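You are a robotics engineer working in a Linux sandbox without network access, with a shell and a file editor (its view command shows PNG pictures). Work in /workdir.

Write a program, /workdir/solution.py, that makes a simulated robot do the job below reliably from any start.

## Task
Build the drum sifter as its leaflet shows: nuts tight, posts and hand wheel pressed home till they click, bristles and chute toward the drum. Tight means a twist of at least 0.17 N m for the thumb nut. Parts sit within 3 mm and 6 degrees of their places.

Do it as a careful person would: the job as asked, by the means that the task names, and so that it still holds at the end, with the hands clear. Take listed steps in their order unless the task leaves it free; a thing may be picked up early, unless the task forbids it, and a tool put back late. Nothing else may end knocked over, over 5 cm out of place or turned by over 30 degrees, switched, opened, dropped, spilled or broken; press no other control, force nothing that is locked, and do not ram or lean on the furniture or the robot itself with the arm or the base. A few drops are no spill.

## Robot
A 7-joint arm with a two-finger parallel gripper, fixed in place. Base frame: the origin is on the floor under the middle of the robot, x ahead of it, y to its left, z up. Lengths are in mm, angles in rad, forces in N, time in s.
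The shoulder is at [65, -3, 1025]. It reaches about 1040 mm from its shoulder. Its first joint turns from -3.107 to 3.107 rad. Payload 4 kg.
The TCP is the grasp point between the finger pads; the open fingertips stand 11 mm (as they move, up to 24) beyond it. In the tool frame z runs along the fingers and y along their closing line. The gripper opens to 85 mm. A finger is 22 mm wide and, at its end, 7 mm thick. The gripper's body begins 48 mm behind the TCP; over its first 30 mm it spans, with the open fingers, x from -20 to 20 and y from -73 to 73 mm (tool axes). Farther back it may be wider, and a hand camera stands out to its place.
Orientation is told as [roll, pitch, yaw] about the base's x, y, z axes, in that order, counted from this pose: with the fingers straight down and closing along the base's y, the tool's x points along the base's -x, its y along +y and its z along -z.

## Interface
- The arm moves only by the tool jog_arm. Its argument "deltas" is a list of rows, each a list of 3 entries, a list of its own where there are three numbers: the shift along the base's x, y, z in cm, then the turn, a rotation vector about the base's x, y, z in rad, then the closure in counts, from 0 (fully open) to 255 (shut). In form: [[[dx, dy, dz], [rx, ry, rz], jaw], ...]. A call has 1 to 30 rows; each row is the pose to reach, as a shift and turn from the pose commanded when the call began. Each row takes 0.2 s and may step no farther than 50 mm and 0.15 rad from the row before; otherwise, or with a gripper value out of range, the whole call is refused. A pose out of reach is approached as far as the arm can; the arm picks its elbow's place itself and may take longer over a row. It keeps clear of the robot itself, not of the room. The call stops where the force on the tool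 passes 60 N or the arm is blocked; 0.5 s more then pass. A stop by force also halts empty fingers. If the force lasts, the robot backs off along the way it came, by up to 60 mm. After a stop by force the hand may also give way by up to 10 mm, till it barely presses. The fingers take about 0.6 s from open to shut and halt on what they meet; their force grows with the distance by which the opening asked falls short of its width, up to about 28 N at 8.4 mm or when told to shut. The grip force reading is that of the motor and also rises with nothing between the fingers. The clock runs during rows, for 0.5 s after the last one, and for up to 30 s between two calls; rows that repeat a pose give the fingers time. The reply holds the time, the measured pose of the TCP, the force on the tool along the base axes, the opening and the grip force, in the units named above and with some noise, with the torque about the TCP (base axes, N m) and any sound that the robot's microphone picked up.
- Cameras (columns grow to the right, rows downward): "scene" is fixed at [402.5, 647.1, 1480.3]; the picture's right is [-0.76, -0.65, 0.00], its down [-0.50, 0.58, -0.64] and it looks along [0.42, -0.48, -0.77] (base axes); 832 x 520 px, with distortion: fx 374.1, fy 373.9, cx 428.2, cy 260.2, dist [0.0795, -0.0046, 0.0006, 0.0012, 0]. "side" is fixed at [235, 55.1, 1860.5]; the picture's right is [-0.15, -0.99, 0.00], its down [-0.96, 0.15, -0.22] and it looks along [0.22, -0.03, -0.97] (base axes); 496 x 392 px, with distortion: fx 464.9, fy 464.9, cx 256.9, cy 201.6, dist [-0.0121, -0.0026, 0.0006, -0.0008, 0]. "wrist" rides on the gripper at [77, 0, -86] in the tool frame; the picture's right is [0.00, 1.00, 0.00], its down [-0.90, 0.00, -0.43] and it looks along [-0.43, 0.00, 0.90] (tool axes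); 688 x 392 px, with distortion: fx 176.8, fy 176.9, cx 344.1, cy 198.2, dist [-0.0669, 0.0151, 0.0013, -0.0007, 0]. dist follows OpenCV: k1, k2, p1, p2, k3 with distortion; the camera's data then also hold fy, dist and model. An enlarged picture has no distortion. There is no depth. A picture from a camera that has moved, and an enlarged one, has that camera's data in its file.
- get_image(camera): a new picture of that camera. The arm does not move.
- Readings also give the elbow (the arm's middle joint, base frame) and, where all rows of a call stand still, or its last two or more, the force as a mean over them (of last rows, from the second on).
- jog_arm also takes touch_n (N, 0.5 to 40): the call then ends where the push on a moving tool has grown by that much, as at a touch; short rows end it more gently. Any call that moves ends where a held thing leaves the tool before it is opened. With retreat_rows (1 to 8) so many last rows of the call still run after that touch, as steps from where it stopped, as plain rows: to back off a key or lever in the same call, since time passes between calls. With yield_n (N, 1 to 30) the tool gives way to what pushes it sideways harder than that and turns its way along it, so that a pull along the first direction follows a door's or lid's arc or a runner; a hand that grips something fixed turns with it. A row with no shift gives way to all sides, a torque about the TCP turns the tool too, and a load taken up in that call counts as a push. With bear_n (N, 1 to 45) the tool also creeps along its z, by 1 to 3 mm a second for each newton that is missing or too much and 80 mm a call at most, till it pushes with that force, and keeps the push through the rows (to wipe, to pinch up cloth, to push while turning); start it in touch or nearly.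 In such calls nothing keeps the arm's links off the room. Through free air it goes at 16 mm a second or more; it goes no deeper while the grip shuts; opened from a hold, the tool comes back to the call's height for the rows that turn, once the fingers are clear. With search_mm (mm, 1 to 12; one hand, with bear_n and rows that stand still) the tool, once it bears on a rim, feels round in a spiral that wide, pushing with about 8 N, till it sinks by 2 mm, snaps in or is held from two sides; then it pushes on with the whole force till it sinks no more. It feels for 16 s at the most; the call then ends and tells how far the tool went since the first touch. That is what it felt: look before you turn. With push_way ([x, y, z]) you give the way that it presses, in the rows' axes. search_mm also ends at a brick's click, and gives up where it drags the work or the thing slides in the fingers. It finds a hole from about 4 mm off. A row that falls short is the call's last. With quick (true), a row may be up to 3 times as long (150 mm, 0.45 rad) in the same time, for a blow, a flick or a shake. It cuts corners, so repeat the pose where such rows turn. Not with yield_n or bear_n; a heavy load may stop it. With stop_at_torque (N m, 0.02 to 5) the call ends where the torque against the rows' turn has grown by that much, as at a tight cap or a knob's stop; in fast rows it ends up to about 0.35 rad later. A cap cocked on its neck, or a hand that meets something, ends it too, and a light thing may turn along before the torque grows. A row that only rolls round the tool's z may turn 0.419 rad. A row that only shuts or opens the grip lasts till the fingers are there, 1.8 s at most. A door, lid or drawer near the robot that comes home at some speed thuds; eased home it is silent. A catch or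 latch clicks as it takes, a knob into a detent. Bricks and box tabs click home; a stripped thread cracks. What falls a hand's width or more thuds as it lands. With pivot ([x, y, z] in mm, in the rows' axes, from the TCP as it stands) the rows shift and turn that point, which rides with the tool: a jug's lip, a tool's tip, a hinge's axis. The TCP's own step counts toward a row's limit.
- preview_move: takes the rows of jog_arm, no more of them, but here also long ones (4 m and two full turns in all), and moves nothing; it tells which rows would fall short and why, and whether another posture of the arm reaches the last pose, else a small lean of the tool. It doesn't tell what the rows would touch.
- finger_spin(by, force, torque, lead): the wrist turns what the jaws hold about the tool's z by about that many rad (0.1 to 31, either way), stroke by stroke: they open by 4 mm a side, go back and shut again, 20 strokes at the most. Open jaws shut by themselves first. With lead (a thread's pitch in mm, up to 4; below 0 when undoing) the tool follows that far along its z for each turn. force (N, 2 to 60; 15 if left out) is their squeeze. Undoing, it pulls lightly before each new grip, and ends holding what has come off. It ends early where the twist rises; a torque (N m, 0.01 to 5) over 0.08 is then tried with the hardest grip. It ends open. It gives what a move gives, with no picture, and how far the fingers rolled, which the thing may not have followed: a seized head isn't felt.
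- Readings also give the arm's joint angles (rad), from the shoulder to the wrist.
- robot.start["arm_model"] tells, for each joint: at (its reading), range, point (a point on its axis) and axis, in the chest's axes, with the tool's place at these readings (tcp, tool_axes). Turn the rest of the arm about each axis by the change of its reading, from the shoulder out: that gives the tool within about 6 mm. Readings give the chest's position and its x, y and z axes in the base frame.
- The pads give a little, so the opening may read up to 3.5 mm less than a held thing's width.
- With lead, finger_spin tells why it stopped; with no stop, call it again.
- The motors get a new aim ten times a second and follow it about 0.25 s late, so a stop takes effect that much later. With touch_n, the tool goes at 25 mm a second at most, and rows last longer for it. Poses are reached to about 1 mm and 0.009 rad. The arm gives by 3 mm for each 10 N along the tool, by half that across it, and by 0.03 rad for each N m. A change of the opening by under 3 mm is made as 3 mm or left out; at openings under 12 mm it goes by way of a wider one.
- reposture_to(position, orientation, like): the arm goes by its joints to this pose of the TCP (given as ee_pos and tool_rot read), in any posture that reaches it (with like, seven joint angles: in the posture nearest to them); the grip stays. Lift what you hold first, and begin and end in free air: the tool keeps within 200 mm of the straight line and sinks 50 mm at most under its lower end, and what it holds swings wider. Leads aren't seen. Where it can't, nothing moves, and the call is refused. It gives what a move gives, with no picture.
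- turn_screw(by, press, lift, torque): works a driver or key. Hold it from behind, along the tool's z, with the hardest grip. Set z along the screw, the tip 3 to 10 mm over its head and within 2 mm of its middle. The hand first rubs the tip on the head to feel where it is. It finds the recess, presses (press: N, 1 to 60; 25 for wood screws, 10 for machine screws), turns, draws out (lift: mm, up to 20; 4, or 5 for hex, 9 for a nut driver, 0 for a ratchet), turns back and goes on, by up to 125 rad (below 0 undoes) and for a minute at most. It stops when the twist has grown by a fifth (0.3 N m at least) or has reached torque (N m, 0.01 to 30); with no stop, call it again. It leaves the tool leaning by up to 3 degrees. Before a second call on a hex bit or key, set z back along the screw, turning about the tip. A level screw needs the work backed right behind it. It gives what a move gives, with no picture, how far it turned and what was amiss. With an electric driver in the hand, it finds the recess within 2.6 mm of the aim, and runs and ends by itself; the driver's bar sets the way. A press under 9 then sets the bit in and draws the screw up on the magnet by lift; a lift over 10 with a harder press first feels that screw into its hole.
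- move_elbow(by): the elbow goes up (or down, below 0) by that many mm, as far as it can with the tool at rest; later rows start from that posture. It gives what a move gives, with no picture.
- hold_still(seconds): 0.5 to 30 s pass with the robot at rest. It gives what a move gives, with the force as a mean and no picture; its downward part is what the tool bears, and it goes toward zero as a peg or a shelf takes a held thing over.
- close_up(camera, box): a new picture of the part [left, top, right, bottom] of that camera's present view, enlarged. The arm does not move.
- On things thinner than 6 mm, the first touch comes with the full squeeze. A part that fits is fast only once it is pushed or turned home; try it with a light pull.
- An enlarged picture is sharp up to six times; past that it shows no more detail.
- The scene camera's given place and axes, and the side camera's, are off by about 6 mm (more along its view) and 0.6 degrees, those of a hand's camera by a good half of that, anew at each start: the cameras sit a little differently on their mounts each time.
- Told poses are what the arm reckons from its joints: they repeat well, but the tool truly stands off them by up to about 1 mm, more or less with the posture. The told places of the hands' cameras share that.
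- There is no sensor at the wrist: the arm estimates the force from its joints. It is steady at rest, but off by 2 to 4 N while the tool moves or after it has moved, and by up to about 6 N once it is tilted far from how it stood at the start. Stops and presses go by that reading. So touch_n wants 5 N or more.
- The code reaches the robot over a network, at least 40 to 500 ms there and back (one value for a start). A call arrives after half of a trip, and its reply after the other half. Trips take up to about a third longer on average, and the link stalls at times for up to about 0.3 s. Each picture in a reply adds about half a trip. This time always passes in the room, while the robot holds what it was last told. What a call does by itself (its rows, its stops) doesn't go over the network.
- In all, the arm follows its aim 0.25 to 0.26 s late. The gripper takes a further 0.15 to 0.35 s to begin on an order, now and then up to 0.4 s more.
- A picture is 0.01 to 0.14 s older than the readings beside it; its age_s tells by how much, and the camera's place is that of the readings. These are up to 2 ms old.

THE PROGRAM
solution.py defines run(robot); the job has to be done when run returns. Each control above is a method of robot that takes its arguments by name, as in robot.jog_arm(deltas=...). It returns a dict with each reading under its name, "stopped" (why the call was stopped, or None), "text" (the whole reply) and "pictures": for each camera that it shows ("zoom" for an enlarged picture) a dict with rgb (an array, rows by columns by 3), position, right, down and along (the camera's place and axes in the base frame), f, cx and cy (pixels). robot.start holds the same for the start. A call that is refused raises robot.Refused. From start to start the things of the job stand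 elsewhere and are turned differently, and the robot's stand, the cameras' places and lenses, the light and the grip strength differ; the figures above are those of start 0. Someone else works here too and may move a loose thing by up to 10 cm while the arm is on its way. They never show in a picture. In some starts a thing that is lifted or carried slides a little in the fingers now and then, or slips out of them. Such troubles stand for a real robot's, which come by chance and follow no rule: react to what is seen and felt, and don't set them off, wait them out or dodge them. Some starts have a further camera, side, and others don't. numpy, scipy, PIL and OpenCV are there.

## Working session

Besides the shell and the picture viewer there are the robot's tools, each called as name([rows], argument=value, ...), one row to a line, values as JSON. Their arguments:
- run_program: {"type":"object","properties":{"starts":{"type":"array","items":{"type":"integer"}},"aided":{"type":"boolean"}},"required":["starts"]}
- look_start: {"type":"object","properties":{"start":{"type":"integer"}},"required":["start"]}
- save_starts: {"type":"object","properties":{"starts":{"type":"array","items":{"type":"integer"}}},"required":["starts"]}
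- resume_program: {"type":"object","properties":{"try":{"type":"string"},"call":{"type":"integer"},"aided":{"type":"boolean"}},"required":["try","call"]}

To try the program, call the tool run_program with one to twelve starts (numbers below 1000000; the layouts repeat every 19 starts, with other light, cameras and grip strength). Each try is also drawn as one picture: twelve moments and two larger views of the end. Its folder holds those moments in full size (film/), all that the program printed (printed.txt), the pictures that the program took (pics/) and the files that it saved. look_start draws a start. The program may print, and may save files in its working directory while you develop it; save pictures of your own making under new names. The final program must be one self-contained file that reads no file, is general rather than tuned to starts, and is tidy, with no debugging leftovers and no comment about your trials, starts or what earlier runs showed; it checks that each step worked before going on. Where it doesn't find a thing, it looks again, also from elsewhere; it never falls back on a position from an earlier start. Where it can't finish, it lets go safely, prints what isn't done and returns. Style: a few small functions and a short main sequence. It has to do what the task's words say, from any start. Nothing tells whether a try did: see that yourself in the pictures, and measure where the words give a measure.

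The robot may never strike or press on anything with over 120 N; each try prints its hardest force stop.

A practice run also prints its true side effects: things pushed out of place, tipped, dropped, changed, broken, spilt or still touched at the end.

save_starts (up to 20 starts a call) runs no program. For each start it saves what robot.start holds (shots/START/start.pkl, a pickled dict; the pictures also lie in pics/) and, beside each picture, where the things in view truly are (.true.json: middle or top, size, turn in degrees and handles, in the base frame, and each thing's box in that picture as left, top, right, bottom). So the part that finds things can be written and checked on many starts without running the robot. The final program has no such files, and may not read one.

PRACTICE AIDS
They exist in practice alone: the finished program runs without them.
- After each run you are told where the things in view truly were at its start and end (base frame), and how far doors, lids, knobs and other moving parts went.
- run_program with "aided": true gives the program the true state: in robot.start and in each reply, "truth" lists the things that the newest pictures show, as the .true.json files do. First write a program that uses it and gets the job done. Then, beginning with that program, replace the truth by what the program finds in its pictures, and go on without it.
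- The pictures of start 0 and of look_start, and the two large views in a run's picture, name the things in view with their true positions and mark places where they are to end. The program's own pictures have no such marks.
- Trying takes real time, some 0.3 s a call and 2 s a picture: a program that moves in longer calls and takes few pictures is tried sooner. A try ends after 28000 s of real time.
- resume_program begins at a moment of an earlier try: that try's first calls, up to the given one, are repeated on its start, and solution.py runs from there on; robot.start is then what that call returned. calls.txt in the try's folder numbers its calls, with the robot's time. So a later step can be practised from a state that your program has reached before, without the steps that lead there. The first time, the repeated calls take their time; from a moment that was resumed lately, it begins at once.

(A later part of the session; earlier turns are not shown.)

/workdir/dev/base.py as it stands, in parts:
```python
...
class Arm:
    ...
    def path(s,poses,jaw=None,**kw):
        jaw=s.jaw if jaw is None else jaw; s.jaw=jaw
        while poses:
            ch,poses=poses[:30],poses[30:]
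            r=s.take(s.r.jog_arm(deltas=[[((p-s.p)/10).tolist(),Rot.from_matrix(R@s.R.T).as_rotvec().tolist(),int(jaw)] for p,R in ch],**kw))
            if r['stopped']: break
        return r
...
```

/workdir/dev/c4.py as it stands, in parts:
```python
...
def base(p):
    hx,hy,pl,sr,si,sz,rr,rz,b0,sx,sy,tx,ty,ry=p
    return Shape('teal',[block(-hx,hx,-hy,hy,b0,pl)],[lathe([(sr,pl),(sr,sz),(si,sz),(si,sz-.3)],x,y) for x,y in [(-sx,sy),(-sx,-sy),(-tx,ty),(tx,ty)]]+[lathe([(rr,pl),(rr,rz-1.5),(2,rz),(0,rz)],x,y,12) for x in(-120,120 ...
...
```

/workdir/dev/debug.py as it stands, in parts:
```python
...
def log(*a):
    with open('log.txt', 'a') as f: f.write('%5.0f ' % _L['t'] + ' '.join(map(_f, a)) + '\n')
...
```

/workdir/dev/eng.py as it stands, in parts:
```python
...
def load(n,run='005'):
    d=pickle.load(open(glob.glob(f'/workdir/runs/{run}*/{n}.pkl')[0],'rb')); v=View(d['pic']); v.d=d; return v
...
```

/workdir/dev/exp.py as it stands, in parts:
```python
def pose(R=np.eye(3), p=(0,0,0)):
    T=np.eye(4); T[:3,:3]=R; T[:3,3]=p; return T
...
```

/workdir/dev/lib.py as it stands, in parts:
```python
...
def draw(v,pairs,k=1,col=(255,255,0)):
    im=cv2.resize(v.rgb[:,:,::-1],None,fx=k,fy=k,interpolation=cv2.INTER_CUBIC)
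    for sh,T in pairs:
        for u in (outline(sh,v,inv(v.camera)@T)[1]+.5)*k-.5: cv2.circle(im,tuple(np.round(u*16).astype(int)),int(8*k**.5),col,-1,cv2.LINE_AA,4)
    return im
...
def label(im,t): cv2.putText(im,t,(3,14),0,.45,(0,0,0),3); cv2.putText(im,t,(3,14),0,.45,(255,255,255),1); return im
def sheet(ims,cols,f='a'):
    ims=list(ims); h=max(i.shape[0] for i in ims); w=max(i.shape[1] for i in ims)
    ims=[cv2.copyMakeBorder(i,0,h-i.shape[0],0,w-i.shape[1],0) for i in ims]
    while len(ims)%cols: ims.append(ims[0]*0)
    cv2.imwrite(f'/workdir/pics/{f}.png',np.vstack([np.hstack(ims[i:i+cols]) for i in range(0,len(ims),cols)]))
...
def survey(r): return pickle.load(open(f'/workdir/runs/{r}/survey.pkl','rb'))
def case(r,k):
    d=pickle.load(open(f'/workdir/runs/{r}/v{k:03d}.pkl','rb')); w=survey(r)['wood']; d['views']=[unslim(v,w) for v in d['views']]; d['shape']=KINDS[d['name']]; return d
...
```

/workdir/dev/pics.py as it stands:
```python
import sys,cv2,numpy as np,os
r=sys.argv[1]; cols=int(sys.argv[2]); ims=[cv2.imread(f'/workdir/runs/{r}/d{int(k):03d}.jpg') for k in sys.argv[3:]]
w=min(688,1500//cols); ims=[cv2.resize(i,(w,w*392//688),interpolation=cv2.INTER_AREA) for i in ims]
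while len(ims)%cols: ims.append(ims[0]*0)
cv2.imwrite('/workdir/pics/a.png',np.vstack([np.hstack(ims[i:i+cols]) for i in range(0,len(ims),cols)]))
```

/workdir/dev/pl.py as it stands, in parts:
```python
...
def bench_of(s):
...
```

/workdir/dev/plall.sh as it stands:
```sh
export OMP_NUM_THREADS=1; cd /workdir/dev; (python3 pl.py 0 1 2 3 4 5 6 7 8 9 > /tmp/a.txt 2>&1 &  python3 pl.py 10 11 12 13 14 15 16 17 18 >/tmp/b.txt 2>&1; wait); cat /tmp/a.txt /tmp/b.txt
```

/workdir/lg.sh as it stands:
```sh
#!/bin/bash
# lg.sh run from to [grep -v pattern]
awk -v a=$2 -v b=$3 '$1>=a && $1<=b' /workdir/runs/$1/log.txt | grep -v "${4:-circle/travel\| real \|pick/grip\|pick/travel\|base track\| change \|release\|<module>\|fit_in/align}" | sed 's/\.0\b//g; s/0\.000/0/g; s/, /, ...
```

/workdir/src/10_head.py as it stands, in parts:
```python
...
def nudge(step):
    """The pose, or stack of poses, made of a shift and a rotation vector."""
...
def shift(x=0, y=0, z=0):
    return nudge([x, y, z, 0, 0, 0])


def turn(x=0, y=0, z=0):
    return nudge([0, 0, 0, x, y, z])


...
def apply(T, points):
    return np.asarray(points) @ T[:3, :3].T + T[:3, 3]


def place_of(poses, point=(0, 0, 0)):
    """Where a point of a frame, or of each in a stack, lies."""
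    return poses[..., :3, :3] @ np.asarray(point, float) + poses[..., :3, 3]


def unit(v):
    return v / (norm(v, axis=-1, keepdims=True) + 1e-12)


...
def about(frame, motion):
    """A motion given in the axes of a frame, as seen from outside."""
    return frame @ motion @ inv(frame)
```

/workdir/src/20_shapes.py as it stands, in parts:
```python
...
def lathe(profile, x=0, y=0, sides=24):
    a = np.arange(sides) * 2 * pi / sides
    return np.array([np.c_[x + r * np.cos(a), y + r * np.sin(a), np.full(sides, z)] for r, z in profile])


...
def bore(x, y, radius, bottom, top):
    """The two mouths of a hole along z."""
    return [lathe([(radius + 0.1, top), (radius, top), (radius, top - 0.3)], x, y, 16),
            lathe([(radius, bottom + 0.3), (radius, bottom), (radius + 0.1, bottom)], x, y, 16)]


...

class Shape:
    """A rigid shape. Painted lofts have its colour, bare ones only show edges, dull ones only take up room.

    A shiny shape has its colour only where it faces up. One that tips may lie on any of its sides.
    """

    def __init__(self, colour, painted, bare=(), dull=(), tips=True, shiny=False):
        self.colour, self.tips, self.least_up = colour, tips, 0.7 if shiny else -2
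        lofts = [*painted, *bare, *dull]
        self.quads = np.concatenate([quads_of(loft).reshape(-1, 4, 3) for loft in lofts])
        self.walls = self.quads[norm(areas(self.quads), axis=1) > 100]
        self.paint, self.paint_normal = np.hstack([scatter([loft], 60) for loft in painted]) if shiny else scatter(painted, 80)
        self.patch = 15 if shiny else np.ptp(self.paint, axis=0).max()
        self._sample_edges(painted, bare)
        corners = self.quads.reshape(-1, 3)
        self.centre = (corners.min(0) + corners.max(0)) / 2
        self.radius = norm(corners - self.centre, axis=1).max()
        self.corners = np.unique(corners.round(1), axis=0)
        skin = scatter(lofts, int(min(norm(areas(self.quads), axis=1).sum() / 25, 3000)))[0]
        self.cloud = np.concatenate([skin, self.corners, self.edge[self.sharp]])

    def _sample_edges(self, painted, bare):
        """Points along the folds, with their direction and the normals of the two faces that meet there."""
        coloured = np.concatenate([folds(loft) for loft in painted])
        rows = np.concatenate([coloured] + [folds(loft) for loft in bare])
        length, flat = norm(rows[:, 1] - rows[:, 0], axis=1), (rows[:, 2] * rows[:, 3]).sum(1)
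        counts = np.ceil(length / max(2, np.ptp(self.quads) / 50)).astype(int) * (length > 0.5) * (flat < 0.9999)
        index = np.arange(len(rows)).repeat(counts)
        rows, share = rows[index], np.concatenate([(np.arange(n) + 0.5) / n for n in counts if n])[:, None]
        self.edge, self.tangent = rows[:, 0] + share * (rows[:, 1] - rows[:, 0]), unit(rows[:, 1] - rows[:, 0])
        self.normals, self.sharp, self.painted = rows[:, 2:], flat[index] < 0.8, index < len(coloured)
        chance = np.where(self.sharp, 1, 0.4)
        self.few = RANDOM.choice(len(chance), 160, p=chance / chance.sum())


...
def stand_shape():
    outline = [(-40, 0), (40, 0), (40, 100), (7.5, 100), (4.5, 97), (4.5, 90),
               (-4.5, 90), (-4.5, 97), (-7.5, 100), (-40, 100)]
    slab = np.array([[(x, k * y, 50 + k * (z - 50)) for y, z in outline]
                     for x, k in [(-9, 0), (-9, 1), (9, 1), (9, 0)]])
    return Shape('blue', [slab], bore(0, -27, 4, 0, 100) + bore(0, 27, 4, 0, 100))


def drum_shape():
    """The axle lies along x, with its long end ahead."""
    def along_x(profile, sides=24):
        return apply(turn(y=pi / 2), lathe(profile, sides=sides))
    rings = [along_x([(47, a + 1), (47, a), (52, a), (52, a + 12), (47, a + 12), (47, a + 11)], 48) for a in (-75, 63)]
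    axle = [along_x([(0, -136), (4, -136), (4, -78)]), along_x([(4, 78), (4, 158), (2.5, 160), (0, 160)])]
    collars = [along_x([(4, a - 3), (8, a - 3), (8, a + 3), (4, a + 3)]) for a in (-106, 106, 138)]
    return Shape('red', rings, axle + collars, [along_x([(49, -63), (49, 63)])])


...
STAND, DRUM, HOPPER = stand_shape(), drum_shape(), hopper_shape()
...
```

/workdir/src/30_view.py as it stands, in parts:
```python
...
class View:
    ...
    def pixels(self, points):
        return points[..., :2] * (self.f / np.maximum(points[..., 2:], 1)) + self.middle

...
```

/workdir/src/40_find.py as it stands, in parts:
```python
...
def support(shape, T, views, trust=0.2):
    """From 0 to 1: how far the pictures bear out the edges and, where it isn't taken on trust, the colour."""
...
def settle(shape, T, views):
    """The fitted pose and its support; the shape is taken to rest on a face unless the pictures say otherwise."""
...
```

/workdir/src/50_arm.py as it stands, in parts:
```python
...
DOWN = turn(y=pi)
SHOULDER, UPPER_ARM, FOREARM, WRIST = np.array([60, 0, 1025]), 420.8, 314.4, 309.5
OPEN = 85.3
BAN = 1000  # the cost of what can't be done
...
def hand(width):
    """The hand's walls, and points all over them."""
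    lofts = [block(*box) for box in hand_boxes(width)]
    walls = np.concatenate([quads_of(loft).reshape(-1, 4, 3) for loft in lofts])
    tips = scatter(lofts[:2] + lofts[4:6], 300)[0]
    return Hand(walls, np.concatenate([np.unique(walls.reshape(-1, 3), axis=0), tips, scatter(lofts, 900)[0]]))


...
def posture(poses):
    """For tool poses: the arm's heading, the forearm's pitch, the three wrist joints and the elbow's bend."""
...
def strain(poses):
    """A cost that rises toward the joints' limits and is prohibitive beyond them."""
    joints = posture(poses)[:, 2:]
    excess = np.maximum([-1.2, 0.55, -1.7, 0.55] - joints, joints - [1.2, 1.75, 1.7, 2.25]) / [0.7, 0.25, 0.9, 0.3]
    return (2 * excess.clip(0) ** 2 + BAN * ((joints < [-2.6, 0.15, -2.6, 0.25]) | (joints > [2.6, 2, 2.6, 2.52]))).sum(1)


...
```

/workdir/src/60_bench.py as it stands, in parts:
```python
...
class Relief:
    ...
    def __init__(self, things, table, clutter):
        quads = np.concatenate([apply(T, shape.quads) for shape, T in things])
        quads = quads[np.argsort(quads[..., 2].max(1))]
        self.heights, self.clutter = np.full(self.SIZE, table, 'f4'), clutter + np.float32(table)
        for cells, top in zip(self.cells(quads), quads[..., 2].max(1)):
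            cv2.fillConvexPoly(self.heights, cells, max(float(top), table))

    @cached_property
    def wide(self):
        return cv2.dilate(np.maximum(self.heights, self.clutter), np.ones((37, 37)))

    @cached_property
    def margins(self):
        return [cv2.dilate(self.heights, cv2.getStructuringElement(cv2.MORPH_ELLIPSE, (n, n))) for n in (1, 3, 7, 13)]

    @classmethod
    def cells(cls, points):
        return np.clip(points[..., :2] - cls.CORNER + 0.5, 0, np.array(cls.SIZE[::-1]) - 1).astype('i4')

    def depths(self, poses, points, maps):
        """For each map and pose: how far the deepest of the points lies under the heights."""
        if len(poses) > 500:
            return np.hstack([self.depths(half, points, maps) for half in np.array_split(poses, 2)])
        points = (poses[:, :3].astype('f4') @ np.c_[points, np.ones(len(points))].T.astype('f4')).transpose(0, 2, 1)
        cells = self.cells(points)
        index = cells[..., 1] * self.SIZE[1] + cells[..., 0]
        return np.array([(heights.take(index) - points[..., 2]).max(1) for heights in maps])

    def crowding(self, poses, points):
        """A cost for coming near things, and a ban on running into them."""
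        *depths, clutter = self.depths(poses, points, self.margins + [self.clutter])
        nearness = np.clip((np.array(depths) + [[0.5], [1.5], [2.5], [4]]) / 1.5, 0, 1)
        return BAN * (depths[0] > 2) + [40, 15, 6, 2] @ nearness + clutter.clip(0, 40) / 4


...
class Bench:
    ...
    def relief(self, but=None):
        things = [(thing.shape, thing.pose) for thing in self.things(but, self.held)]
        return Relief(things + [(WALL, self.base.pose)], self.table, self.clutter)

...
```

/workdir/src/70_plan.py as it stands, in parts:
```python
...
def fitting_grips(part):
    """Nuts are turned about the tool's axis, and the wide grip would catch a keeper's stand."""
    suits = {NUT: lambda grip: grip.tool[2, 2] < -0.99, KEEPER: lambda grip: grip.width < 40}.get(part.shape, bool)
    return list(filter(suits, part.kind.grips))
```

```bash
cd /workdir/dev; cat > q.py <<'E'
from pl import *
def why(b,p,G,poses,gap=6,rise=90,n=14):
    rel=b.relief(p); rows=set()
    for T in poses:
      for g in G:
        tool=T@g.tool; lean=np.degrees(np.arccos(-tool[2,2].clip(-1,1)))
        if lean>62: continue
        st=[strain(np.array([shift(z=l)@tool]))[0] for l in (0,rise)]
        if st[0]>=BAN: continue
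        pts=np.concatenate([hand(min(g.width+2*gap,OPEN)).cloud,hand(g.width).cloud[:400]])
        d=rel.depths(tool[None],pts,[rel.heights,rel.clutter])[:,0]
        rows.add((g.width,round(lean),'camup' if tool[2,0]>0.01 else 'camdn',g.cost,round(st[0]),round(st[1]),int(apply(inv(b.base.pose)@tool,(0,0,-WRIST))[1]),round(float(d[0]),1),int(d[1]),round(rel.crowding(tool[None],pts)[0])))
    for r in sorted(rows,key=lambda r:r[-1]+r[4]+r[5])[:n]: print('    ',*r)
if __name__=='__main__':
  for s,k in ((1,6),(2,5),(2,6),(18,5)):
    b=bench_of(s)
    for p in b.parts[:k]: p.pose=b.base.pose@p.place
    p=b.parts[k]; print(s,k); why(b,p,p.kind.grips,[p.pose],n=8)
E
python3 q.py; cd ..; python3 -c "
import cv2,glob
ims=[cv2.imread(glob.glob(f'shots/{s}/pics/*scene.png')[0]) for s in (2,18)]
cv2.imwrite('pics/a.png',cv2.hconcat([cv2.resize(i,(750,469)) for i in ims]))"
```

```text
1 6
     80 45 camdn 14 0 0 41 0.4 27 53
     80 45 camup 14 0 0 41 0.4 26 53
     80 45 camdn 12 0 0 42 1.8 23 69
     80 45 camup 12 0 0 42 1.8 28 70
     80 30 camup 14 2 1004 63 -2.2 19 8
     80 30 camup 12 2 1004 63 -0.5 21 23
     80 45 camup 10 0 0 42 3.5 28 1070
     80 45 camdn 10 0 0 42 3.5 48 1073
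2 5
     80 30 camup 12 0 0 71 699.5 48 1073
     80 30 camup 10 0 0 72 701.7 51 1073
     80 30 camup 14 0 0 70 697.8 40 1073
     80 45 camup 14 4 3 18 700.4 48 1073
     80 45 camup 10 4 3 21 703.5 47 1073
     80 45 camup 12 4 3 19 701.8 47 1073
     80 45 camdn 10 4 3 21 703.5 47 1073
     80 45 camdn 14 4 3 18 700.4 46 1073
2 6
     80 30 camup 12 0 0 9 699.5 17 1067
     80 30 camup 14 0 0 8 697.8 15 1067
     80 30 camup 10 0 0 10 701.7 19 1068
18 5
     18 30 camup 0 0 0 26 701.7 67 1073
     18 30 camup 4 0 0 24 697.8 63 1073
     18 30 camup 2 0 0 24 699.5 65 1073
     18 45 camup 0 2 1 -37 703.5 69 1073
     18 45 camup 2 2 1 -39 701.8 67 1073
     18 45 camup 4 2 1 -40 700.4 66 1073
     18 45 camdn 2 2 2 -39 701.8 67 1073
     18 45 camdn 0 2 2 -37 703.5 69 1073
```

View /workdir/pics/a.png

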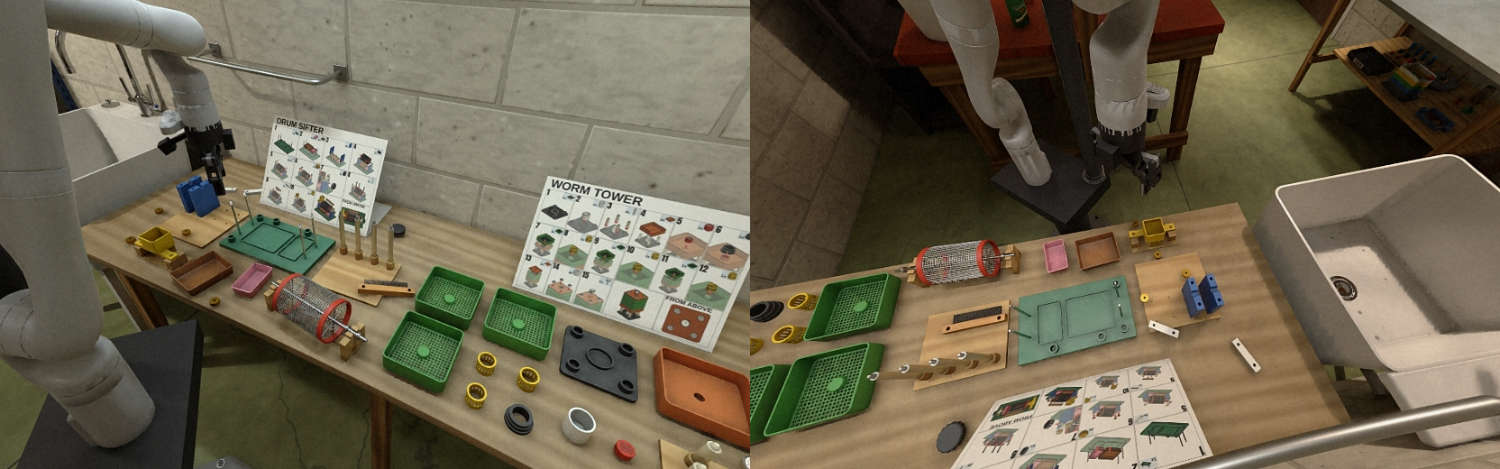

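```bash
cd /workdir; python3 - <<'E'
s=open('src/60_bench.py').read()
s=s.replace("""        for cells, top in zip(self.cells(quads), quads[..., 2].max(1)):
            cv2.fillConvexPoly(self.heights, cells, max(float(top), table))
""","""        for quad in quads:
            cv2.fillConvexPoly(self.heights, (quad[:, :2] - self.CORNER + 0.5).astype('i4'), max(quad[:, 2].max(), table))
""")
s=s.replace("""    @classmethod
    def cells(cls, points):
        return np.clip(points[..., :2] - cls.CORNER + 0.5, 0, np.array(cls.SIZE[::-1]) - 1).astype('i4')

""","")
s=s.replace("cells = self.cells(points)","cells = np.clip(points[..., :2] - self.CORNER + 0.5, 0, np.array(self.SIZE[::-1]) - 1).astype('i4')")
open('src/60_bench.py','w').write(s)
E
cd dev; bash plall.sh | grep -v "^\(0\|3\|5\|6\|7\|9\|10\|12\|15\|16\|17\):"; cat > q2.py <<'E'
from q import *
for s,k in ((2,5),(2,6),(18,5),(13,7),(13,8),(2,7)):
    b=bench_of(s)
    for p in b.parts[:k]: p.pose=b.base.pose@p.place
    p=b.parts[k]; print(s,k,p.middle); why(b,p,p.kind.grips if k<7 else fitting_grips(p),p.pose@p.kind.twins,n=4)
E
python3 q2.py
```

```text
1: | keeper P122[45,45] P47 P47 P47 FAIL | nut P12[30,30] 0 | nut P31[12,45] 0 t 3
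2: | keeper P1009 P1009 P1009 P1010 FAIL | keeper P533[30,30] 9 | nut 504 | wheel 24[45,52] t 3
4: | keeper P23 5 | nut P9 0 | nut P40 P35 P36 P37 FAIL t 3
8: | keeper P62 P56 P56 P56 FAIL | nut P15 2 | wheel 21[45,45] t 3
11: | nut P32[45,45] 1 t 2
13: | nut 505 | nut P19[30,30] 2 t 2
14: | keeper 24 | nut P20[30,30] 0 | hopper 22[1,30] t 2
18: | keeper 536[30,30] | wheel 24[45,52] t 1
2 5 [324.761 762.878 746.   ]
     80 30 camup 12 0 0 71 105.6 48 1073
     80 30 camup 14 0 0 70 103.9 40 1073
     80 30 camup 10 0 0 72 109.4 51 1073
     80 45 camdn 14 4 3 18 99.5 46 1073
2 6 [222.065 805.641 746.   ]
     80 30 camup 14 0 0 8 -2.2 15 7
     80 30 camup 12 0 0 9 -0.5 17 22
     80 30 camup 10 0 0 10 1.7 19 68
18 5 [211.227 855.979 746.   ]
     18 30 camup 4 0 0 24 -2.2 63 13
     18 30 camup 2 0 0 24 -0.5 65 28
     18 45 camup 4 2 1 -40 0.4 66 56
     18 45 camdn 4 2 2 -40 0.4 66 56
13 7 [643.404  98.885 747.5  ]
     23 0 camdn 0 0 0 117 -5.0 61 10
     23 0 camdn 2 0 0 117 -7.5 58 10
     23 0 camdn 4 0 0 117 -9.5 56 10
     23 0 camdn 4 0 0 117 -9.5 56 12
13 8 [494.588 248.756 756.5  ]
     23 0 camdn 4 0 0 -30 -18.5 19 5
     23 0 camdn 2 0 0 -30 -16.5 21 5
     23 0 camdn 0 0 0 -30 -14.0 24 6
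     23 0 camdn 4 0 0 -30 -18.5 33 8
2 7 [-31.482 581.208 747.5  ]
     23 0 camdn 4 0 0 -184 -9.5 8 2
     23 0 camdn 4 0 0 -184 -9.5 12 3
     23 0 camdn 2 0 0 -184 -7.5 10 3
     23 0 camdn 0 0 0 -184 -5.0 13 3
```

```bash
cd /workdir/dev; cat > q3.py <<'E'
from lib import *
for s in range(19):
    d=pickle.load(open(f'../shots/{s}/start.pkl','rb'))
    T=nudge([*d['ee_pos'], *Rotation.from_euler('xyz', d['tool_rot']).as_rotvec()]) @ DOWN
    m=d['arm_model']
    if s==0: print(m)
    print(s,d['chest position'],np.round(d['elbow']),posture(T[None])[0,5].round(3),d['joint angles'][3], norm(np.array(d['elbow'])-SHOULDER).round(1), norm(np.array(d['elbow'])-place_of(T,(0,0,-WRIST))).round(1))
E
python3 q3.py | cut -c1-900; grep -h "out of reach" ../runs/02*/log.txt | cut -c1-250 | sed -n '1,6p'; grep -h "out of reach" ../runs/0{19,2}*/log.txt | awk '{print $3}' | sort | uniq -c
```

```text
{'at': [1.04353, 0.33301, -0.01484, 1.63921, 0.00768, 1.16745, 2.08131], 'range': [[-3.05433, 3.05433], [-2.19911, 2.19911], [-3.05433, 3.05433], [0.03491, 2.53073], [-3.05433, 3.05433], [-2.04204, 2.04204], [-3.05433, 3.05433]], 'point': [[60.0, 0.0, -128.4], [64.6, -2.7, 0.0], [104.7, 53.5, 198.8], [133.8, 116.1, 397.7], [222.1, 286.5, 316.3], [269.6, 371.7, 274.9], [270.0, 371.9, 107.5]], 'axis': [[0.0, 0.0, 1.0], [-0.8642, 0.5032, 0.0], [-0.1645, -0.2824, -0.9451], [-0.8712, 0.491, 0.0049], [-0.4503, -0.8029, 0.3906], [-0.8726, 0.4884, -0.0022], [-0.0029, -0.0008, 1.0]], 'slides': [False, False, False, False, False, False, False], 'tcp': [270.4, 372.0, -34.6], 'tool_axes': [[-1.0, -0.0003, -0.0029], [-0.0003, 1.0, 0.0008], [0.0029, 0.0008, -1.0]]}
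0 [-0.0, 0.0, 1024.9] [ 134.  116. 1422.] 1.64 1.639 420.1 314.4
1 [-0.0, 0.0, 1025.0] [  94.  141. 1420.] 1.521 1.517 420.8 314.4
2 [-0.2, 0.1, 1024.8] [ 137.  124. 1420.] 1.548 1.546 421.0 314.5
3 [-0.2, -0.1, 1024.7] [ 210.  -12. 1418.] 1.668 1.651 420.9 314.3
4 [0.0, -0.0, 1024.8] [ 120.   90. 1432.] 1.516 1.515 421.2 314.3
5 [0.0, 0.0, 1024.7] [ 244.   47. 1400.] 1.263 1.251 420.4 314.9
6 [0.1, -0.0, 1024.8] [ 105.  126. 1424.] 1.434 1.429 420.9 314.4
7 [0.1, 0.2, 1024.8] [ 110.   92. 1432.] 1.44 1.438 420.3 314.6
8 [-0.1, -0.0, 1024.8] [ 188. -120. 1408.] 1.633 1.607 421.3 314.5
9 [0.0, 0.1, 1024.9] [ 222. -151. 1383.] 1.447 1.419 421.0 314.3
10 [-0.0, 0.1, 1024.8] [ 270.  198. 1331.] 1.574 1.548 420.6 314.0
11 [-0.0, -0.1, 1025.0] [ 260. -100. 1381.] 1.523 1.499 420.5 314.4
12 [0.1, 0.0, 1024.8] [ 139.  139. 1414.] 1.373 1.374 420.6 315.1
13 [-0.0, 0.0, 1024.9] [ 247. -145. 1373.] 1.463 1.435 420.8 314.3
14 [-0.1, -0.0, 1024.8] [ 270. -108. 1373.] 1.398 1.374 420.4 314.4
15 [-0.1, -0.1, 1025.0] [ 125.   94. 1430.] 1.591 1.59 420.9 314.8
16 [0.0, -0.1, 1024.7] [  77.  160. 1414.] 1.546 1.545 421.0 314.5
17 [0.0, -0.1, 1024.8] [ 178.  135. 1406.] 1.416 1.414 421.2 313.9
18 [0.1, 0.1, 1024.9] [  70.  135. 1423.] 1.376 1.381 420.5 315.3
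    6   . survey/sweep [-30.1, 321.0, 1065.1] F [-0.5, -0.9, -0.2] w 85.2 q [-0.4, -0.1, 1.0, -1.2] out of reach, approached as far as the arm can: row 22 (row 22: the arm would meet the robot's body; short by 9.0 mm and 0.07 rad)
    7   . sweep/straighten [-30.1, 321.0, 1065.0] F [-0.5, -0.9, -0.2] w 85.2 q [-0.4, -0.1, 1.0, -1.2] out of reach, approached as far as the arm can: row 1
   16   . sweep/straighten [399.5, 0.5, 1064.7] F [1.3, -1.7, 0.5] w 85.2 q [0.4, 0.1, 1.0, -1.7] out of reach, approached as far as the arm can: row 1
   18   . sweep/straighten [375.4, -127.5, 1065.6] F [-1.0, -0.3, 2.1] w 85.2 q [0.6, 0.2, 1.0, -1.7] out of reach, approached as far as the arm can: row 1
   21   . sweep/straighten [304.0, -236.0, 1065.0] F [0.9, -1.6, 0.4] w 85.2 q [0.4, 0.1, 1.0, -1.7] out of reach, approached as far as the arm can: row 1
   43   . sweep/straighten [186.3, 545.6, 1065.4] F [-1.5, -2.2, 0.2] w 85.2 q [-0.1, 0.1, 1.6, 1.5] out of reach, approached as far as the arm can: row 1
     14 screw/straighten
     17 survey/sweep
    129 sweep/straighten
     89 travel/straighten
```

```bash
cd /workdir; grep "found base" runs/019_start6/log.txt | awk '{print $1,$4,$5,$6,$(NF-3),$(NF-2),$(NF-1),$NF}' | sed 's/pics//' | awk '$1>300' | cut -c1-60 | tr '\n' ';' | cut -c1-3000; echo; ./lg.sh 019_start6 323 467 | grep -v "  \. " | cut -c1-150
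```

```text
318 track [0.5] <525.8 0.9, 1.3]  [38];351 track [0.42] <524.9 0.4, 0.4]  [44];353 track [0.38] <525.0 -0.1, 0.5]  [46];360 track [0.36] <525.0 0.1, 0.1]  [48];389 track [0.45] <526.1 -0.2, 0.5]  [52];391 track [0.37] <525.2 0.7, 0.0]  [54];392 track [0.39] <525.0 -0.4, 0.4]  [56];400 track [0.38] <525.1 0.1, 0.3]  [58];426 track [0.0] <524.7 -0.0, -0.0]  [62];433 226 [0.03, 0.0] -3.1]  [63, 64];442 260 [0.07, 0.02]  [65, 66, 67];447 226 [0.09, 0.05] -3.7]  [68, 69];453 track [0.0] <525.1 0.1, -0.0]  [70];461 track [0.06] <526.5 -0.5, -0.4]  [72];492 track [0.21] <524.3 -0.5, -0.2]  [78];494 track [0.22] <524.2 0.1, -0.7]  [80];503 track [0.23] <524.0 0.7, -0.6]  [82];534 track [0.2] <525.5 -1.1, 0.9]  [88];535 track [0.21] <525.4 0.3, 0.8]  [90];548 track [0.22] <525.3 0.0, 1.0]  [92];577 track [0.15] <525.8 0.4, 0.9]  [98];584 226 [0.15, 0.18] -0.5]  [99, 100];594 260 [0.15, 0.18]  [101, 102, 103];603 226 [0.15, 0.15] -0.6]  [104, 105];608 track [0.14] <526.0 0.3, 1.0]  [106];832 track [0.2] <525.4 0.3, 1.3]  [111];834 track [0.21] <525.3 0.5, 1.4]  [113];1058 track [0.11] <525.5 1.3, 0.1]  [118];1066 226 [0.14, 0.18] 0.0]  [119, 120];1077 260 [0.14, 0.19]  [121, 122, 123];1086 226 [0.15, 0.18] 0.1]  [124, 125];1090 track [0.11] <523.5 0.7, 0.2]  [126];1339 track [0.16] <524.7 0.4, 0.3]  [135];1350 226 [0.15, 0.19] 0.2]  [136, 137];1360 260 [0.19, 0.19]  [138, 139, 140];1373 226 [0.19, 0.19] -0.0]  [141, 142];1379 track [0.16] <524.9 0.5, 0.4]  [143];1601 track [0.15] <525.2 -2.1, -0.1]  [148];1610 226 [0.16, 0.17] -0.2]  [149, 150];1625 260 [0.16, 0.18]  [151, 152, 153];1640 226 [0.16, 0.18] -0.0]  [154, 155];1647 track [0.15] <525.4 -1.9, -0.2]  [156];1693 track [0.24] <526.0 -0.3, 1.6]  [161];1694 track [0.24] <525.6 0.2, 1.7]  [163];1734 track [0.09] <526.0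 0.3, 1.2]  [168];1743 226 [0.15, 0.13] 2.4]  [169, 170];1752 260 [0.14, 0.16]  [171, 172, 173];1760 226 [0.15, 0.13] -2.6]  [174, 175];1765 track [0.09] <526.3 0.6, 0.8]  [176];1819 track [0.22] <525.8 -0.2, 0.9]  [186];1820 track [0.24] <525.6 -0.0, 1.3]  [188];1858 track [0.22] <524.5 0.2, -0.1]  [193];1860 track [0.23] <525.2 -0.4, 0.2]  [195];1922 track [0.15] <524.4 0.1, -0.0]  [203];1931 226 [0.15, 0.18] 1.0]  [204, 205];1941 260 [0.1, 0.15]  [206, 207, 208];1952 226 [0.14, 0.18] 1.0]  [209, 210];1959 track [0.14] <523.9 0.3, 0.3]  [211];1986 track [0.13] <525.4 -1.2, 0.6]  [213];2017 track [0.13] <525.9 -1.2, 0.7]  [219];2025 226 [0.12, 0.11] 1.1]  [220, 221];2035 260 [0.11, 0.14]  [222, 223, 224];2043 226 [0.11, 0.11] -0.1]  [225, 226];2047 track [0.13] <525.9 -1.3, 0.7]  [227];2057 track [0.14] <525.9 -1.1, 0.4]  [229];

  323 found stand 105 [0.6,0.6] <525.5 215.3 757.3 | -0 -0 1.583> moved [0.9,0.5,-1.5] pics [39,40]
  323 offset stand 0.528 -0.766 0.0075
  323 truth [('brush',[510,-152,758],0),('hopper',[278,364,763],31)]
  323 ==== PART drum <0 0 112 | 0 0 0>
  332 found drum 188 [0.56,0.56] <310.6 -171.7 803.1 | -0 -0 -1.554> moved [1.3,0.9,0.5] pics [41,42]
  332 offset drum 342 -49 0.0127
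  332 plan 4.41 w 8 gc 0 lean [5.7,5.7] q [[0.1,0.7,0.6,2],[0.1,0.9,1.4,1.7]]
  339 found drum hover [0.53] <310.8 -171.9 803.6 | -0 -0 -1.555> moved [0.2,-0.2,0.4] pics [43]
  347 goal 0.0738
  351 hold 1 0.36/0.39 <0.2 -1.7 0.8 | -0.007 0.062 -0.007> pic 45
  353 hold 0 0.46/0.39 <0 -0.4 0 | -0 0.002 0.001> pic 47
  358 short 0.974
  366 found drum 188 [0.5,0.49] <525.9 96.2 851.6 | -0.096 -0.085 1.572> moved [0.5,24.8,-2] pics [49,50]
  366 offset drum 25.1 -0.584 3.13
  366 plan 0.389 w 8 gc 0 lean [10.4,5.7] q [[-0,1.2,-1.2,1.4],[0.1,0.9,1.4,1.7]]
  374 found drum hover [0.45] <526.1 95.7 853.5 | 0.110 0.121 1.570> moved [0.3,-0.5,1.9] pics [51]
  381 goal 0.0713
  389 hold 0 0.22/0.22 <0.2 0.5 0.6 | 0.001 0.002 0.010> pic 53
  391 hold 1 0.25/0.30 <1 -0.1 3.2 | 0.001 0.028 0.018> pic 55
  392 hold 0 0.34/0.29 <-0.6 -0.2 0.4 | 0 0.008 0.003> pic 57
  397 short -4.03
  406 found drum 188 [0.5,0.47] <525.7 95.5 851.8 | -0.047 -0.041 1.587> moved [-0.5,24.6,2.4] pics [59,60]
  406 offset drum 24.4 -0.387 3.13
  406 plan 0.59 w 8 gc 0 lean [7.3,5.7] q [[-0.1,1.1,2,1.5],[0.1,0.9,-1.7,1.7]]
  412 found drum hover [0.43] <526.3 96.3 852 | 0.055 0.062 1.585> moved [0.7,0.8,0.3] pics [61]
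  419 goal 0.0722
  433 found base 226 [0.03,0] <639 -23 737 | -0 -0 -0.187> moved [113.9,-118.1,-3.1] pics [63,64]
  442 found base 260 [0.07,0.02] <351.7 283.8 738.6 | 0 0 1.026> moved [-173.4,188.7,-1.5] pics [65,66,67]
  447 found base 226 [0.09,0.05] <648.1 -68.2 736.4 | 0 0 0.283> moved [123.1,-163.3,-3.7] pics [68,69]
  447 goal 0.0722
  453 hold 0 0.18/0.16 <1.2 0.3 0.1 | -0 -0.010 0.002> pic 71
  458 short 0.00994
  467 found drum 188 [0.53,0.53] <526 95.1 853.4 | 0.128 -0.140 -1.559> moved [0.7,0.1,0.5] pics [73,74]
  467 offset drum 0.912 1.37 0.00834
  467 truth [('brush',[510,-152,758],0),('hopper',[278,364,763],31)]
  467 ==== PART keeper <120 0 118 | 0 0 0>
```

```bash
cd /workdir/dev; python3 pics.py 019_start6 3 41 49 50 59 60 62 73 74 72
```

```text
(no output)
```

View /workdir/pics/a.png

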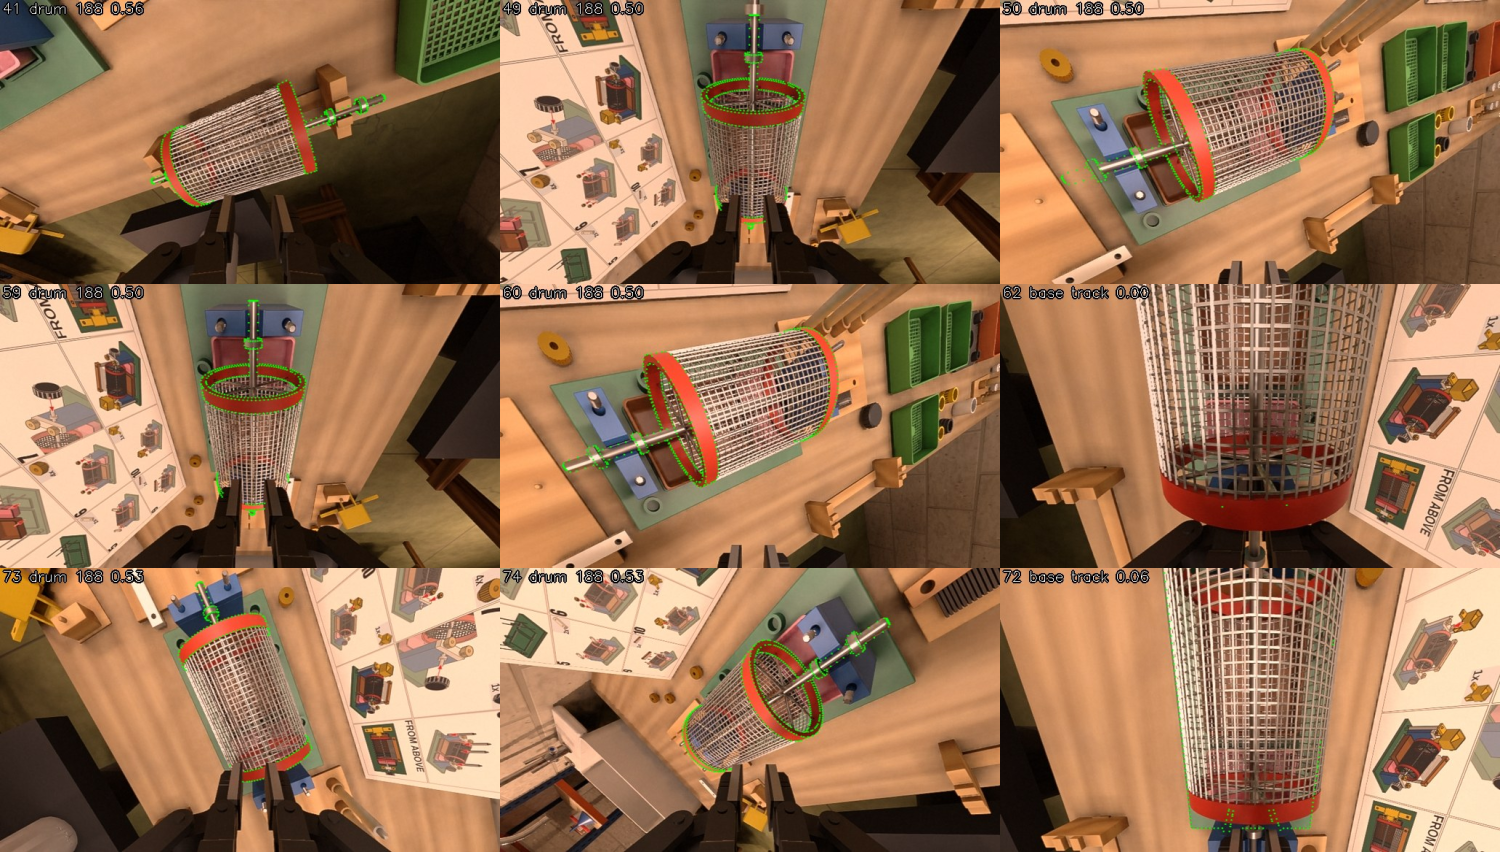

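```bash
cd /workdir; python3 - <<'E'
import glob,re,numpy as np
for f in sorted(glob.glob('runs/01[5-9]*/log.txt')):
    P=[]
    for l in open(f):
        m=re.search(r'found base track \[([\d.]+)\] <(\S+) (\S+) (\S+) \| \S+ \S+ (\S+)>',l)
        if m and float(m[1])>.2: P.append([float(x) for x in m.groups()[1:]])
    if P: P=np.array(P); print(f[5:16],len(P),np.ptp(P,axis=0).round(3),P.std(0).round(3))
E
grep -h -i "base" runs/019_start6/calls.txt | head -3; ls runs/019_start6 | grep -v "^[dv][0-9]"; python3 - <<'E'
import json,glob
f=sorted(glob.glob('/workdir/shots/4/pics/*.true.json'))[0]
d=json.load(open(f)); print(d.keys()); print({k:v for k,v in d.items() if k!='things'})
E
```

```text
016_start12 4 [0.3 0.3 0.  0. ] [0.112 0.122 0.    0.   ]
016_start3/ 12 [0.4   1.1   0.    0.003] [0.134 0.308 0.    0.001]
016_start5/ 8 [0.6   1.4   0.    0.003] [0.212 0.512 0.    0.001]
017_start12 48 [2.4   2.5   0.    0.018] [0.564 0.586 0.    0.003]
017_start13 11 [0.8   0.7   0.    0.007] [0.264 0.202 0.    0.002]
017_start14 6 [0.7   0.5   0.    0.004] [0.267 0.208 0.    0.001]
017_start17 36 [1.8   1.4   0.    0.007] [0.44  0.313 0.    0.002]
017_start3/ 28 [1.6   0.8   0.    0.003] [0.277 0.199 0.    0.001]
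018_start1/ 22 [1.4   2.    1.4   0.005] [0.41  0.565 0.253 0.002]
018_start13 26 [1.    1.9   1.7   0.006] [0.28  0.491 0.45  0.001]
018_start14 27 [1.    3.3   0.7   0.008] [0.253 0.713 0.169 0.002]
018_start7/ 38 [1.4   1.5   1.5   0.004] [0.257 0.32  0.32  0.001]
019_start1/ 8 [1.    1.2   1.    0.004] [0.346 0.374 0.283 0.001]
019_start13 14 [1.3   2.2   1.7   0.003] [0.379 0.646 0.528 0.001]
019_start14 19 [1.9   3.3   1.8   0.008] [0.478 0.812 0.357 0.002]
019_start4/ 28 [1.3   1.6   1.1   0.004] [0.327 0.455 0.295 0.001]
019_start6/ 31 [2.2   2.    2.7   0.011] [0.622 0.524 0.706 0.003]
calib.pkl
calls.txt
film
film.png
log.txt
pics
printed.txt
solution.py
survey.pkl
dict_keys(['time_s', 'things'])
{'time_s': 0.0}
```

```bash
cd /workdir/dev; cat > q4.py <<'E'
from lib import *
import re
def along_x(profile, sides=24): return apply(turn(y=pi / 2), lathe(profile, sides=sides))
END=Shape('grey',[along_x([(4,135),(8,135),(8,141),(4,141),(4,158),(2.5,160),(0,160)])])
for f in sorted(glob.glob('../runs/01[5-9]*/log.txt')):
    r=f.split('/')[2]
    if not os.path.exists(f'../runs/{r}/survey.pkl'): continue
    for l in open(f):
        m=re.search(r'found (drum|stand) (\d+) .*pics \[(\d+)',l)
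        if not m: continue
        try: d=case(r,int(m[3]))
        except Exception as e: continue
        T,s=max(d['found'][::-1],key=lambda f:f[1]); V=d['views']
        if m[1]=='drum':
            U=T@turn(z=pi)
            print(r,m[3],'drum %.2f/%.2f'%(support(DRUM,T,V),support(DRUM,U,V)),'end',[(round(support(END,T,[v],1),2),round(support(END,U,[v],1),2)) for v in V])
        else:
            U=T@about(shift(z=50),turn(x=pi)); print(r,m[3],'stand up%.0f %.2f/%.2f'%(T[2,2],support(STAND,T,V),support(STAND,U,V)))
E
python3 q4.py | sed 's/np.float64//g' > /tmp/o.txt; grep drum /tmp/o.txt; grep stand /tmp/o.txt | awk '{print $4,$5}' | tr '\n' ' '
```

```text
016_start3 36 drum 0.61/0.54 end [((0.59), (0.06)), ((0.5), (0.06))]
016_start3 41 drum 0.57/0.55 end [((0.13), (0.25)), ((0.0), (0.2))]
016_start5 30 drum 0.52/0.46 end [((0.35), (0.05)), ((0.0), (0.08))]
016_start5 37 drum 0.55/0.58 end [((0.16), (0.27)), ((0.46), (0.18))]
017_start12 41 drum 0.58/0.49 end [((0.41), (0.03)), ((0.53), (0.03))]
017_start12 48 drum 0.46/0.44 end [((0.22), (0.24)), ((0.33), (0.07))]
017_start17 18 drum 0.56/0.51 end [((0.57), (0.23)), ((0.19), (0.16))]
017_start17 25 drum 0.53/0.55 end [((0.17), (0.17)), ((0.48), (0.2))]
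017_start3 36 drum 0.60/0.53 end [((0.66), (0.06)), ((0.49), (0.07))]
017_start3 43 drum 0.58/0.56 end [((0.17), (0.26)), ((0.0), (0.19))]
019_start4 45 drum 0.56/0.49 end [((0.45), (0.06)), ((0.6), (0.09))]
019_start4 53 drum 0.53/0.49 end [((0.19), (0.28)), ((0.0), (0.14))]
019_start6 41 drum 0.56/0.49 end [((0.55), (0.03)), ((0.0), (0.07))]
019_start6 49 drum 0.52/0.48 end [((0.23), (0.12)), ((0.1), (0.49))]
019_start6 59 drum 0.52/0.47 end [((0.33), (0.04)), ((0.37), (0.11))]
019_start6 73 drum 0.55/0.52 end [((0.0), (0.07)), ((0.54), (0.33))]
up1 0.62/0.59 up1 0.66/0.60 up1 0.60/0.64 up1 0.65/0.59 up1 0.60/0.53 up1 0.69/0.62 up1 0.68/0.63 up1 0.66/0.59 up1 0.44/0.42 up1 0.60/0.55 up1 0.48/0.46 up1 0.57/0.53 up1 0.60/0.55 up1 0.66/0.57 up1 0.65/0.60 up1 0.62/0.57 up1 0.67/0.64 up1 0.66/0.60 up1 0.60/0.60 up1 0.66/0.59 up1 0.67/0.59 up1 0.64/0.57 up1 0.64/0.63 up1 0.63/0.59 up1 0.56/0.53 up1 0.64/0.61 up1 0.64/0.59 up1 0.60/0.55 
```

```bash
cd /workdir; python3 - <<'E'
s=open('src/20_shapes.py').read()
s=s.replace('''    A shiny shape has its colour only where it faces up. One that tips may lie on any of its sides.
    """

    def __init__(self, colour, painted, bare=(), dull=(), tips=True, shiny=False):''','''    A shiny shape has its colour only where it faces up. One that tips may lie on any of its sides.
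    Edges within the telltale box, which show which way round the shape is, count several times.
    """

    def __init__(self, colour, painted, bare=(), dull=(), tips=True, shiny=False, telltale=(0,) * 6):''')
s=s.replace("self._sample_edges(painted, bare)","self._sample_edges(painted, bare, telltale)")
s=s.replace("def _sample_edges(self, painted, bare):","def _sample_edges(self, painted, bare, box):")
s=s.replace("""        rows, share = rows[index], np.concatenate([(np.arange(n) + 0.5) / n for n in counts if n])[:, None]
        self.edge, self.tangent = rows[:, 0] + share * (rows[:, 1] - rows[:, 0]), unit(rows[:, 1] - rows[:, 0])
        self.normals, self.sharp, self.painted = rows[:, 2:], flat[index] < 0.8, index < len(coloured)
""","""        share = np.concatenate([(np.arange(n) + 0.5) / n for n in counts if n])[:, None]
        points = (1 - share) * rows[index, 0] + share * rows[index, 1]
        repeats = 1 + REP * ((points > box[::2]) & (points < box[1::2])).all(1)
        self.edge, index = points.repeat(repeats, 0), index.repeat(repeats)
        self.tangent, self.normals = unit(rows[index, 1] - rows[index, 0]), rows[index, 2:]
        self.sharp, self.painted = flat[index] < 0.8, index < len(coloured)
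""")
s=s.replace("bore(0, -27, 4, 0, 100) + bore(0, 27, 4, 0, 100))","bore(0, -27, 4, 0, 100) + bore(0, 27, 4, 0, 100), telltale=(-10, 10, -8, 8, -1, 101))")
s=s.replace("[along_x([(49, -63), (49, 63)])])","[along_x([(49, -63), (49, 63)])], telltale=(134, 161, -9, 9, -9, 9))")
s=s.replace("class Shape:","import os; REP=int(os.environ.get('REP',4))\nclass Shape:")
open('src/20_shapes.py','w').write(s)
E
cd dev; cat > q4.py <<'E'
from lib import *
import re
out={}
for f in sorted(glob.glob('../runs/01[5-9]*/log.txt')):
    r=f.split('/')[2]
    if not os.path.exists(f'../runs/{r}/survey.pkl'): continue
    for l in open(f):
        m=re.search(r'found (%s) ([\d.]+) .*pics \[(\d+)'%sys.argv[1],l)
        if not m or m[2]=='260': continue
        try: d=case(r,int(m[3]))
        except Exception as e: continue
        T,s=max(d['found'][::-1],key=lambda f:f[1]); V=d['views']; sh=d['shape']
        U=T@turn(z=pi) if m[1]=='drum' else T@about(shift(*sh.paint.mean(0)*[0,0,1] if sh is not STAND else (0,0,50)),turn(x=pi))
        out.setdefault(m[1],[]).append('%d/%d'%(100*settle(sh,T,V)[1],100*settle(sh,U,V)[1]))
for k in out: print(k,*out[k])
E
export OMP_NUM_THREADS=1; (REP=0 python3 q4.py 'drum|stand|nut|wheel' > /tmp/a.txt &  REP=5 python3 q4.py 'drum|stand' > /tmp/b.txt; wait); cat /tmp/a.txt /tmp/b.txt
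```

```text
stand 62/58 66/59 59/64 65/59 59/53 68/62 68/63 65/59 43/41 56/51 48/46 57/53 60/54 66/56 64/60 62/56 67/64 65/60 60/59 66/58 67/58 64/57 64/63 63/59 55/52 63/61 64/59 60/56
drum 61/54 56/55 51/46 55/57 57/49 46/46 55/51 52/55 60/53 57/55 55/49 53/49 56/48 49/47 50/47 53/51
nut 57/32 63/40 67/40 71/46 47/18 59/34 47/20 52/37 60/34 68/42 61/36 41/21 70/41 47/26 43/17 63/37 49/22 68/41 74/44 74/43 70/41 81/50 72/48 77/47 76/42 76/46 72/42 72/44 76/53 57/39 74/50 75/46 42/25 72/43 64/42 45/21 50/24 76/43 66/41 4/3 10/11 19/16 13/14 76/48 52/37 76/47 69/47 55/38 72/53 67/42 63/40 74/49 73/43 72/44 64/42 71/42 65/43 67/44 71/41 40/25 63/44 54/35 50/29
wheel 60/45 30/29 52/41
stand 49/31 57/36 46/34 53/33 47/28 57/36 52/32 56/32 36/25 48/29 36/24 46/29 47/28 57/30 50/32 52/33 57/43 55/33 47/40 57/35 55/35 55/32 50/40 52/33 48/31 54/35 56/35 53/33
drum 60/30 50/46 49/23 49/46 56/28 47/35 51/41 47/45 61/31 50/45 57/25 40/38 57/30 42/42 46/37 51/41
```

```bash
cd /workdir/dev; cat > q5.py <<'E'
from lib import *
import re
ims=[]
for r in ('019_start4','019_start6'):
    for l in open(f'../runs/{r}/log.txt'):
        m=re.search(r'found (stand) ([\d.]+) .*pics \[(\d+)',l)
        if not m: continue
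        d=case(r,int(m[3])); T,s=max(d['found'][::-1],key=lambda f:f[1]); T,s=settle(STAND,T,d['views'])
        for v in d['views'][:1]:
            k=6; c=v.pixels(apply(inv(v.camera)@T,[0,0,95.]))
            ims.append(label(cv2.getRectSubPix(draw(v,[(STAND,T)],k),(370,330),tuple(c*k)),'%.2f'%s))
sheet(ims[:8],4)
E
python3 q5.py
```

```text
(no output)
```

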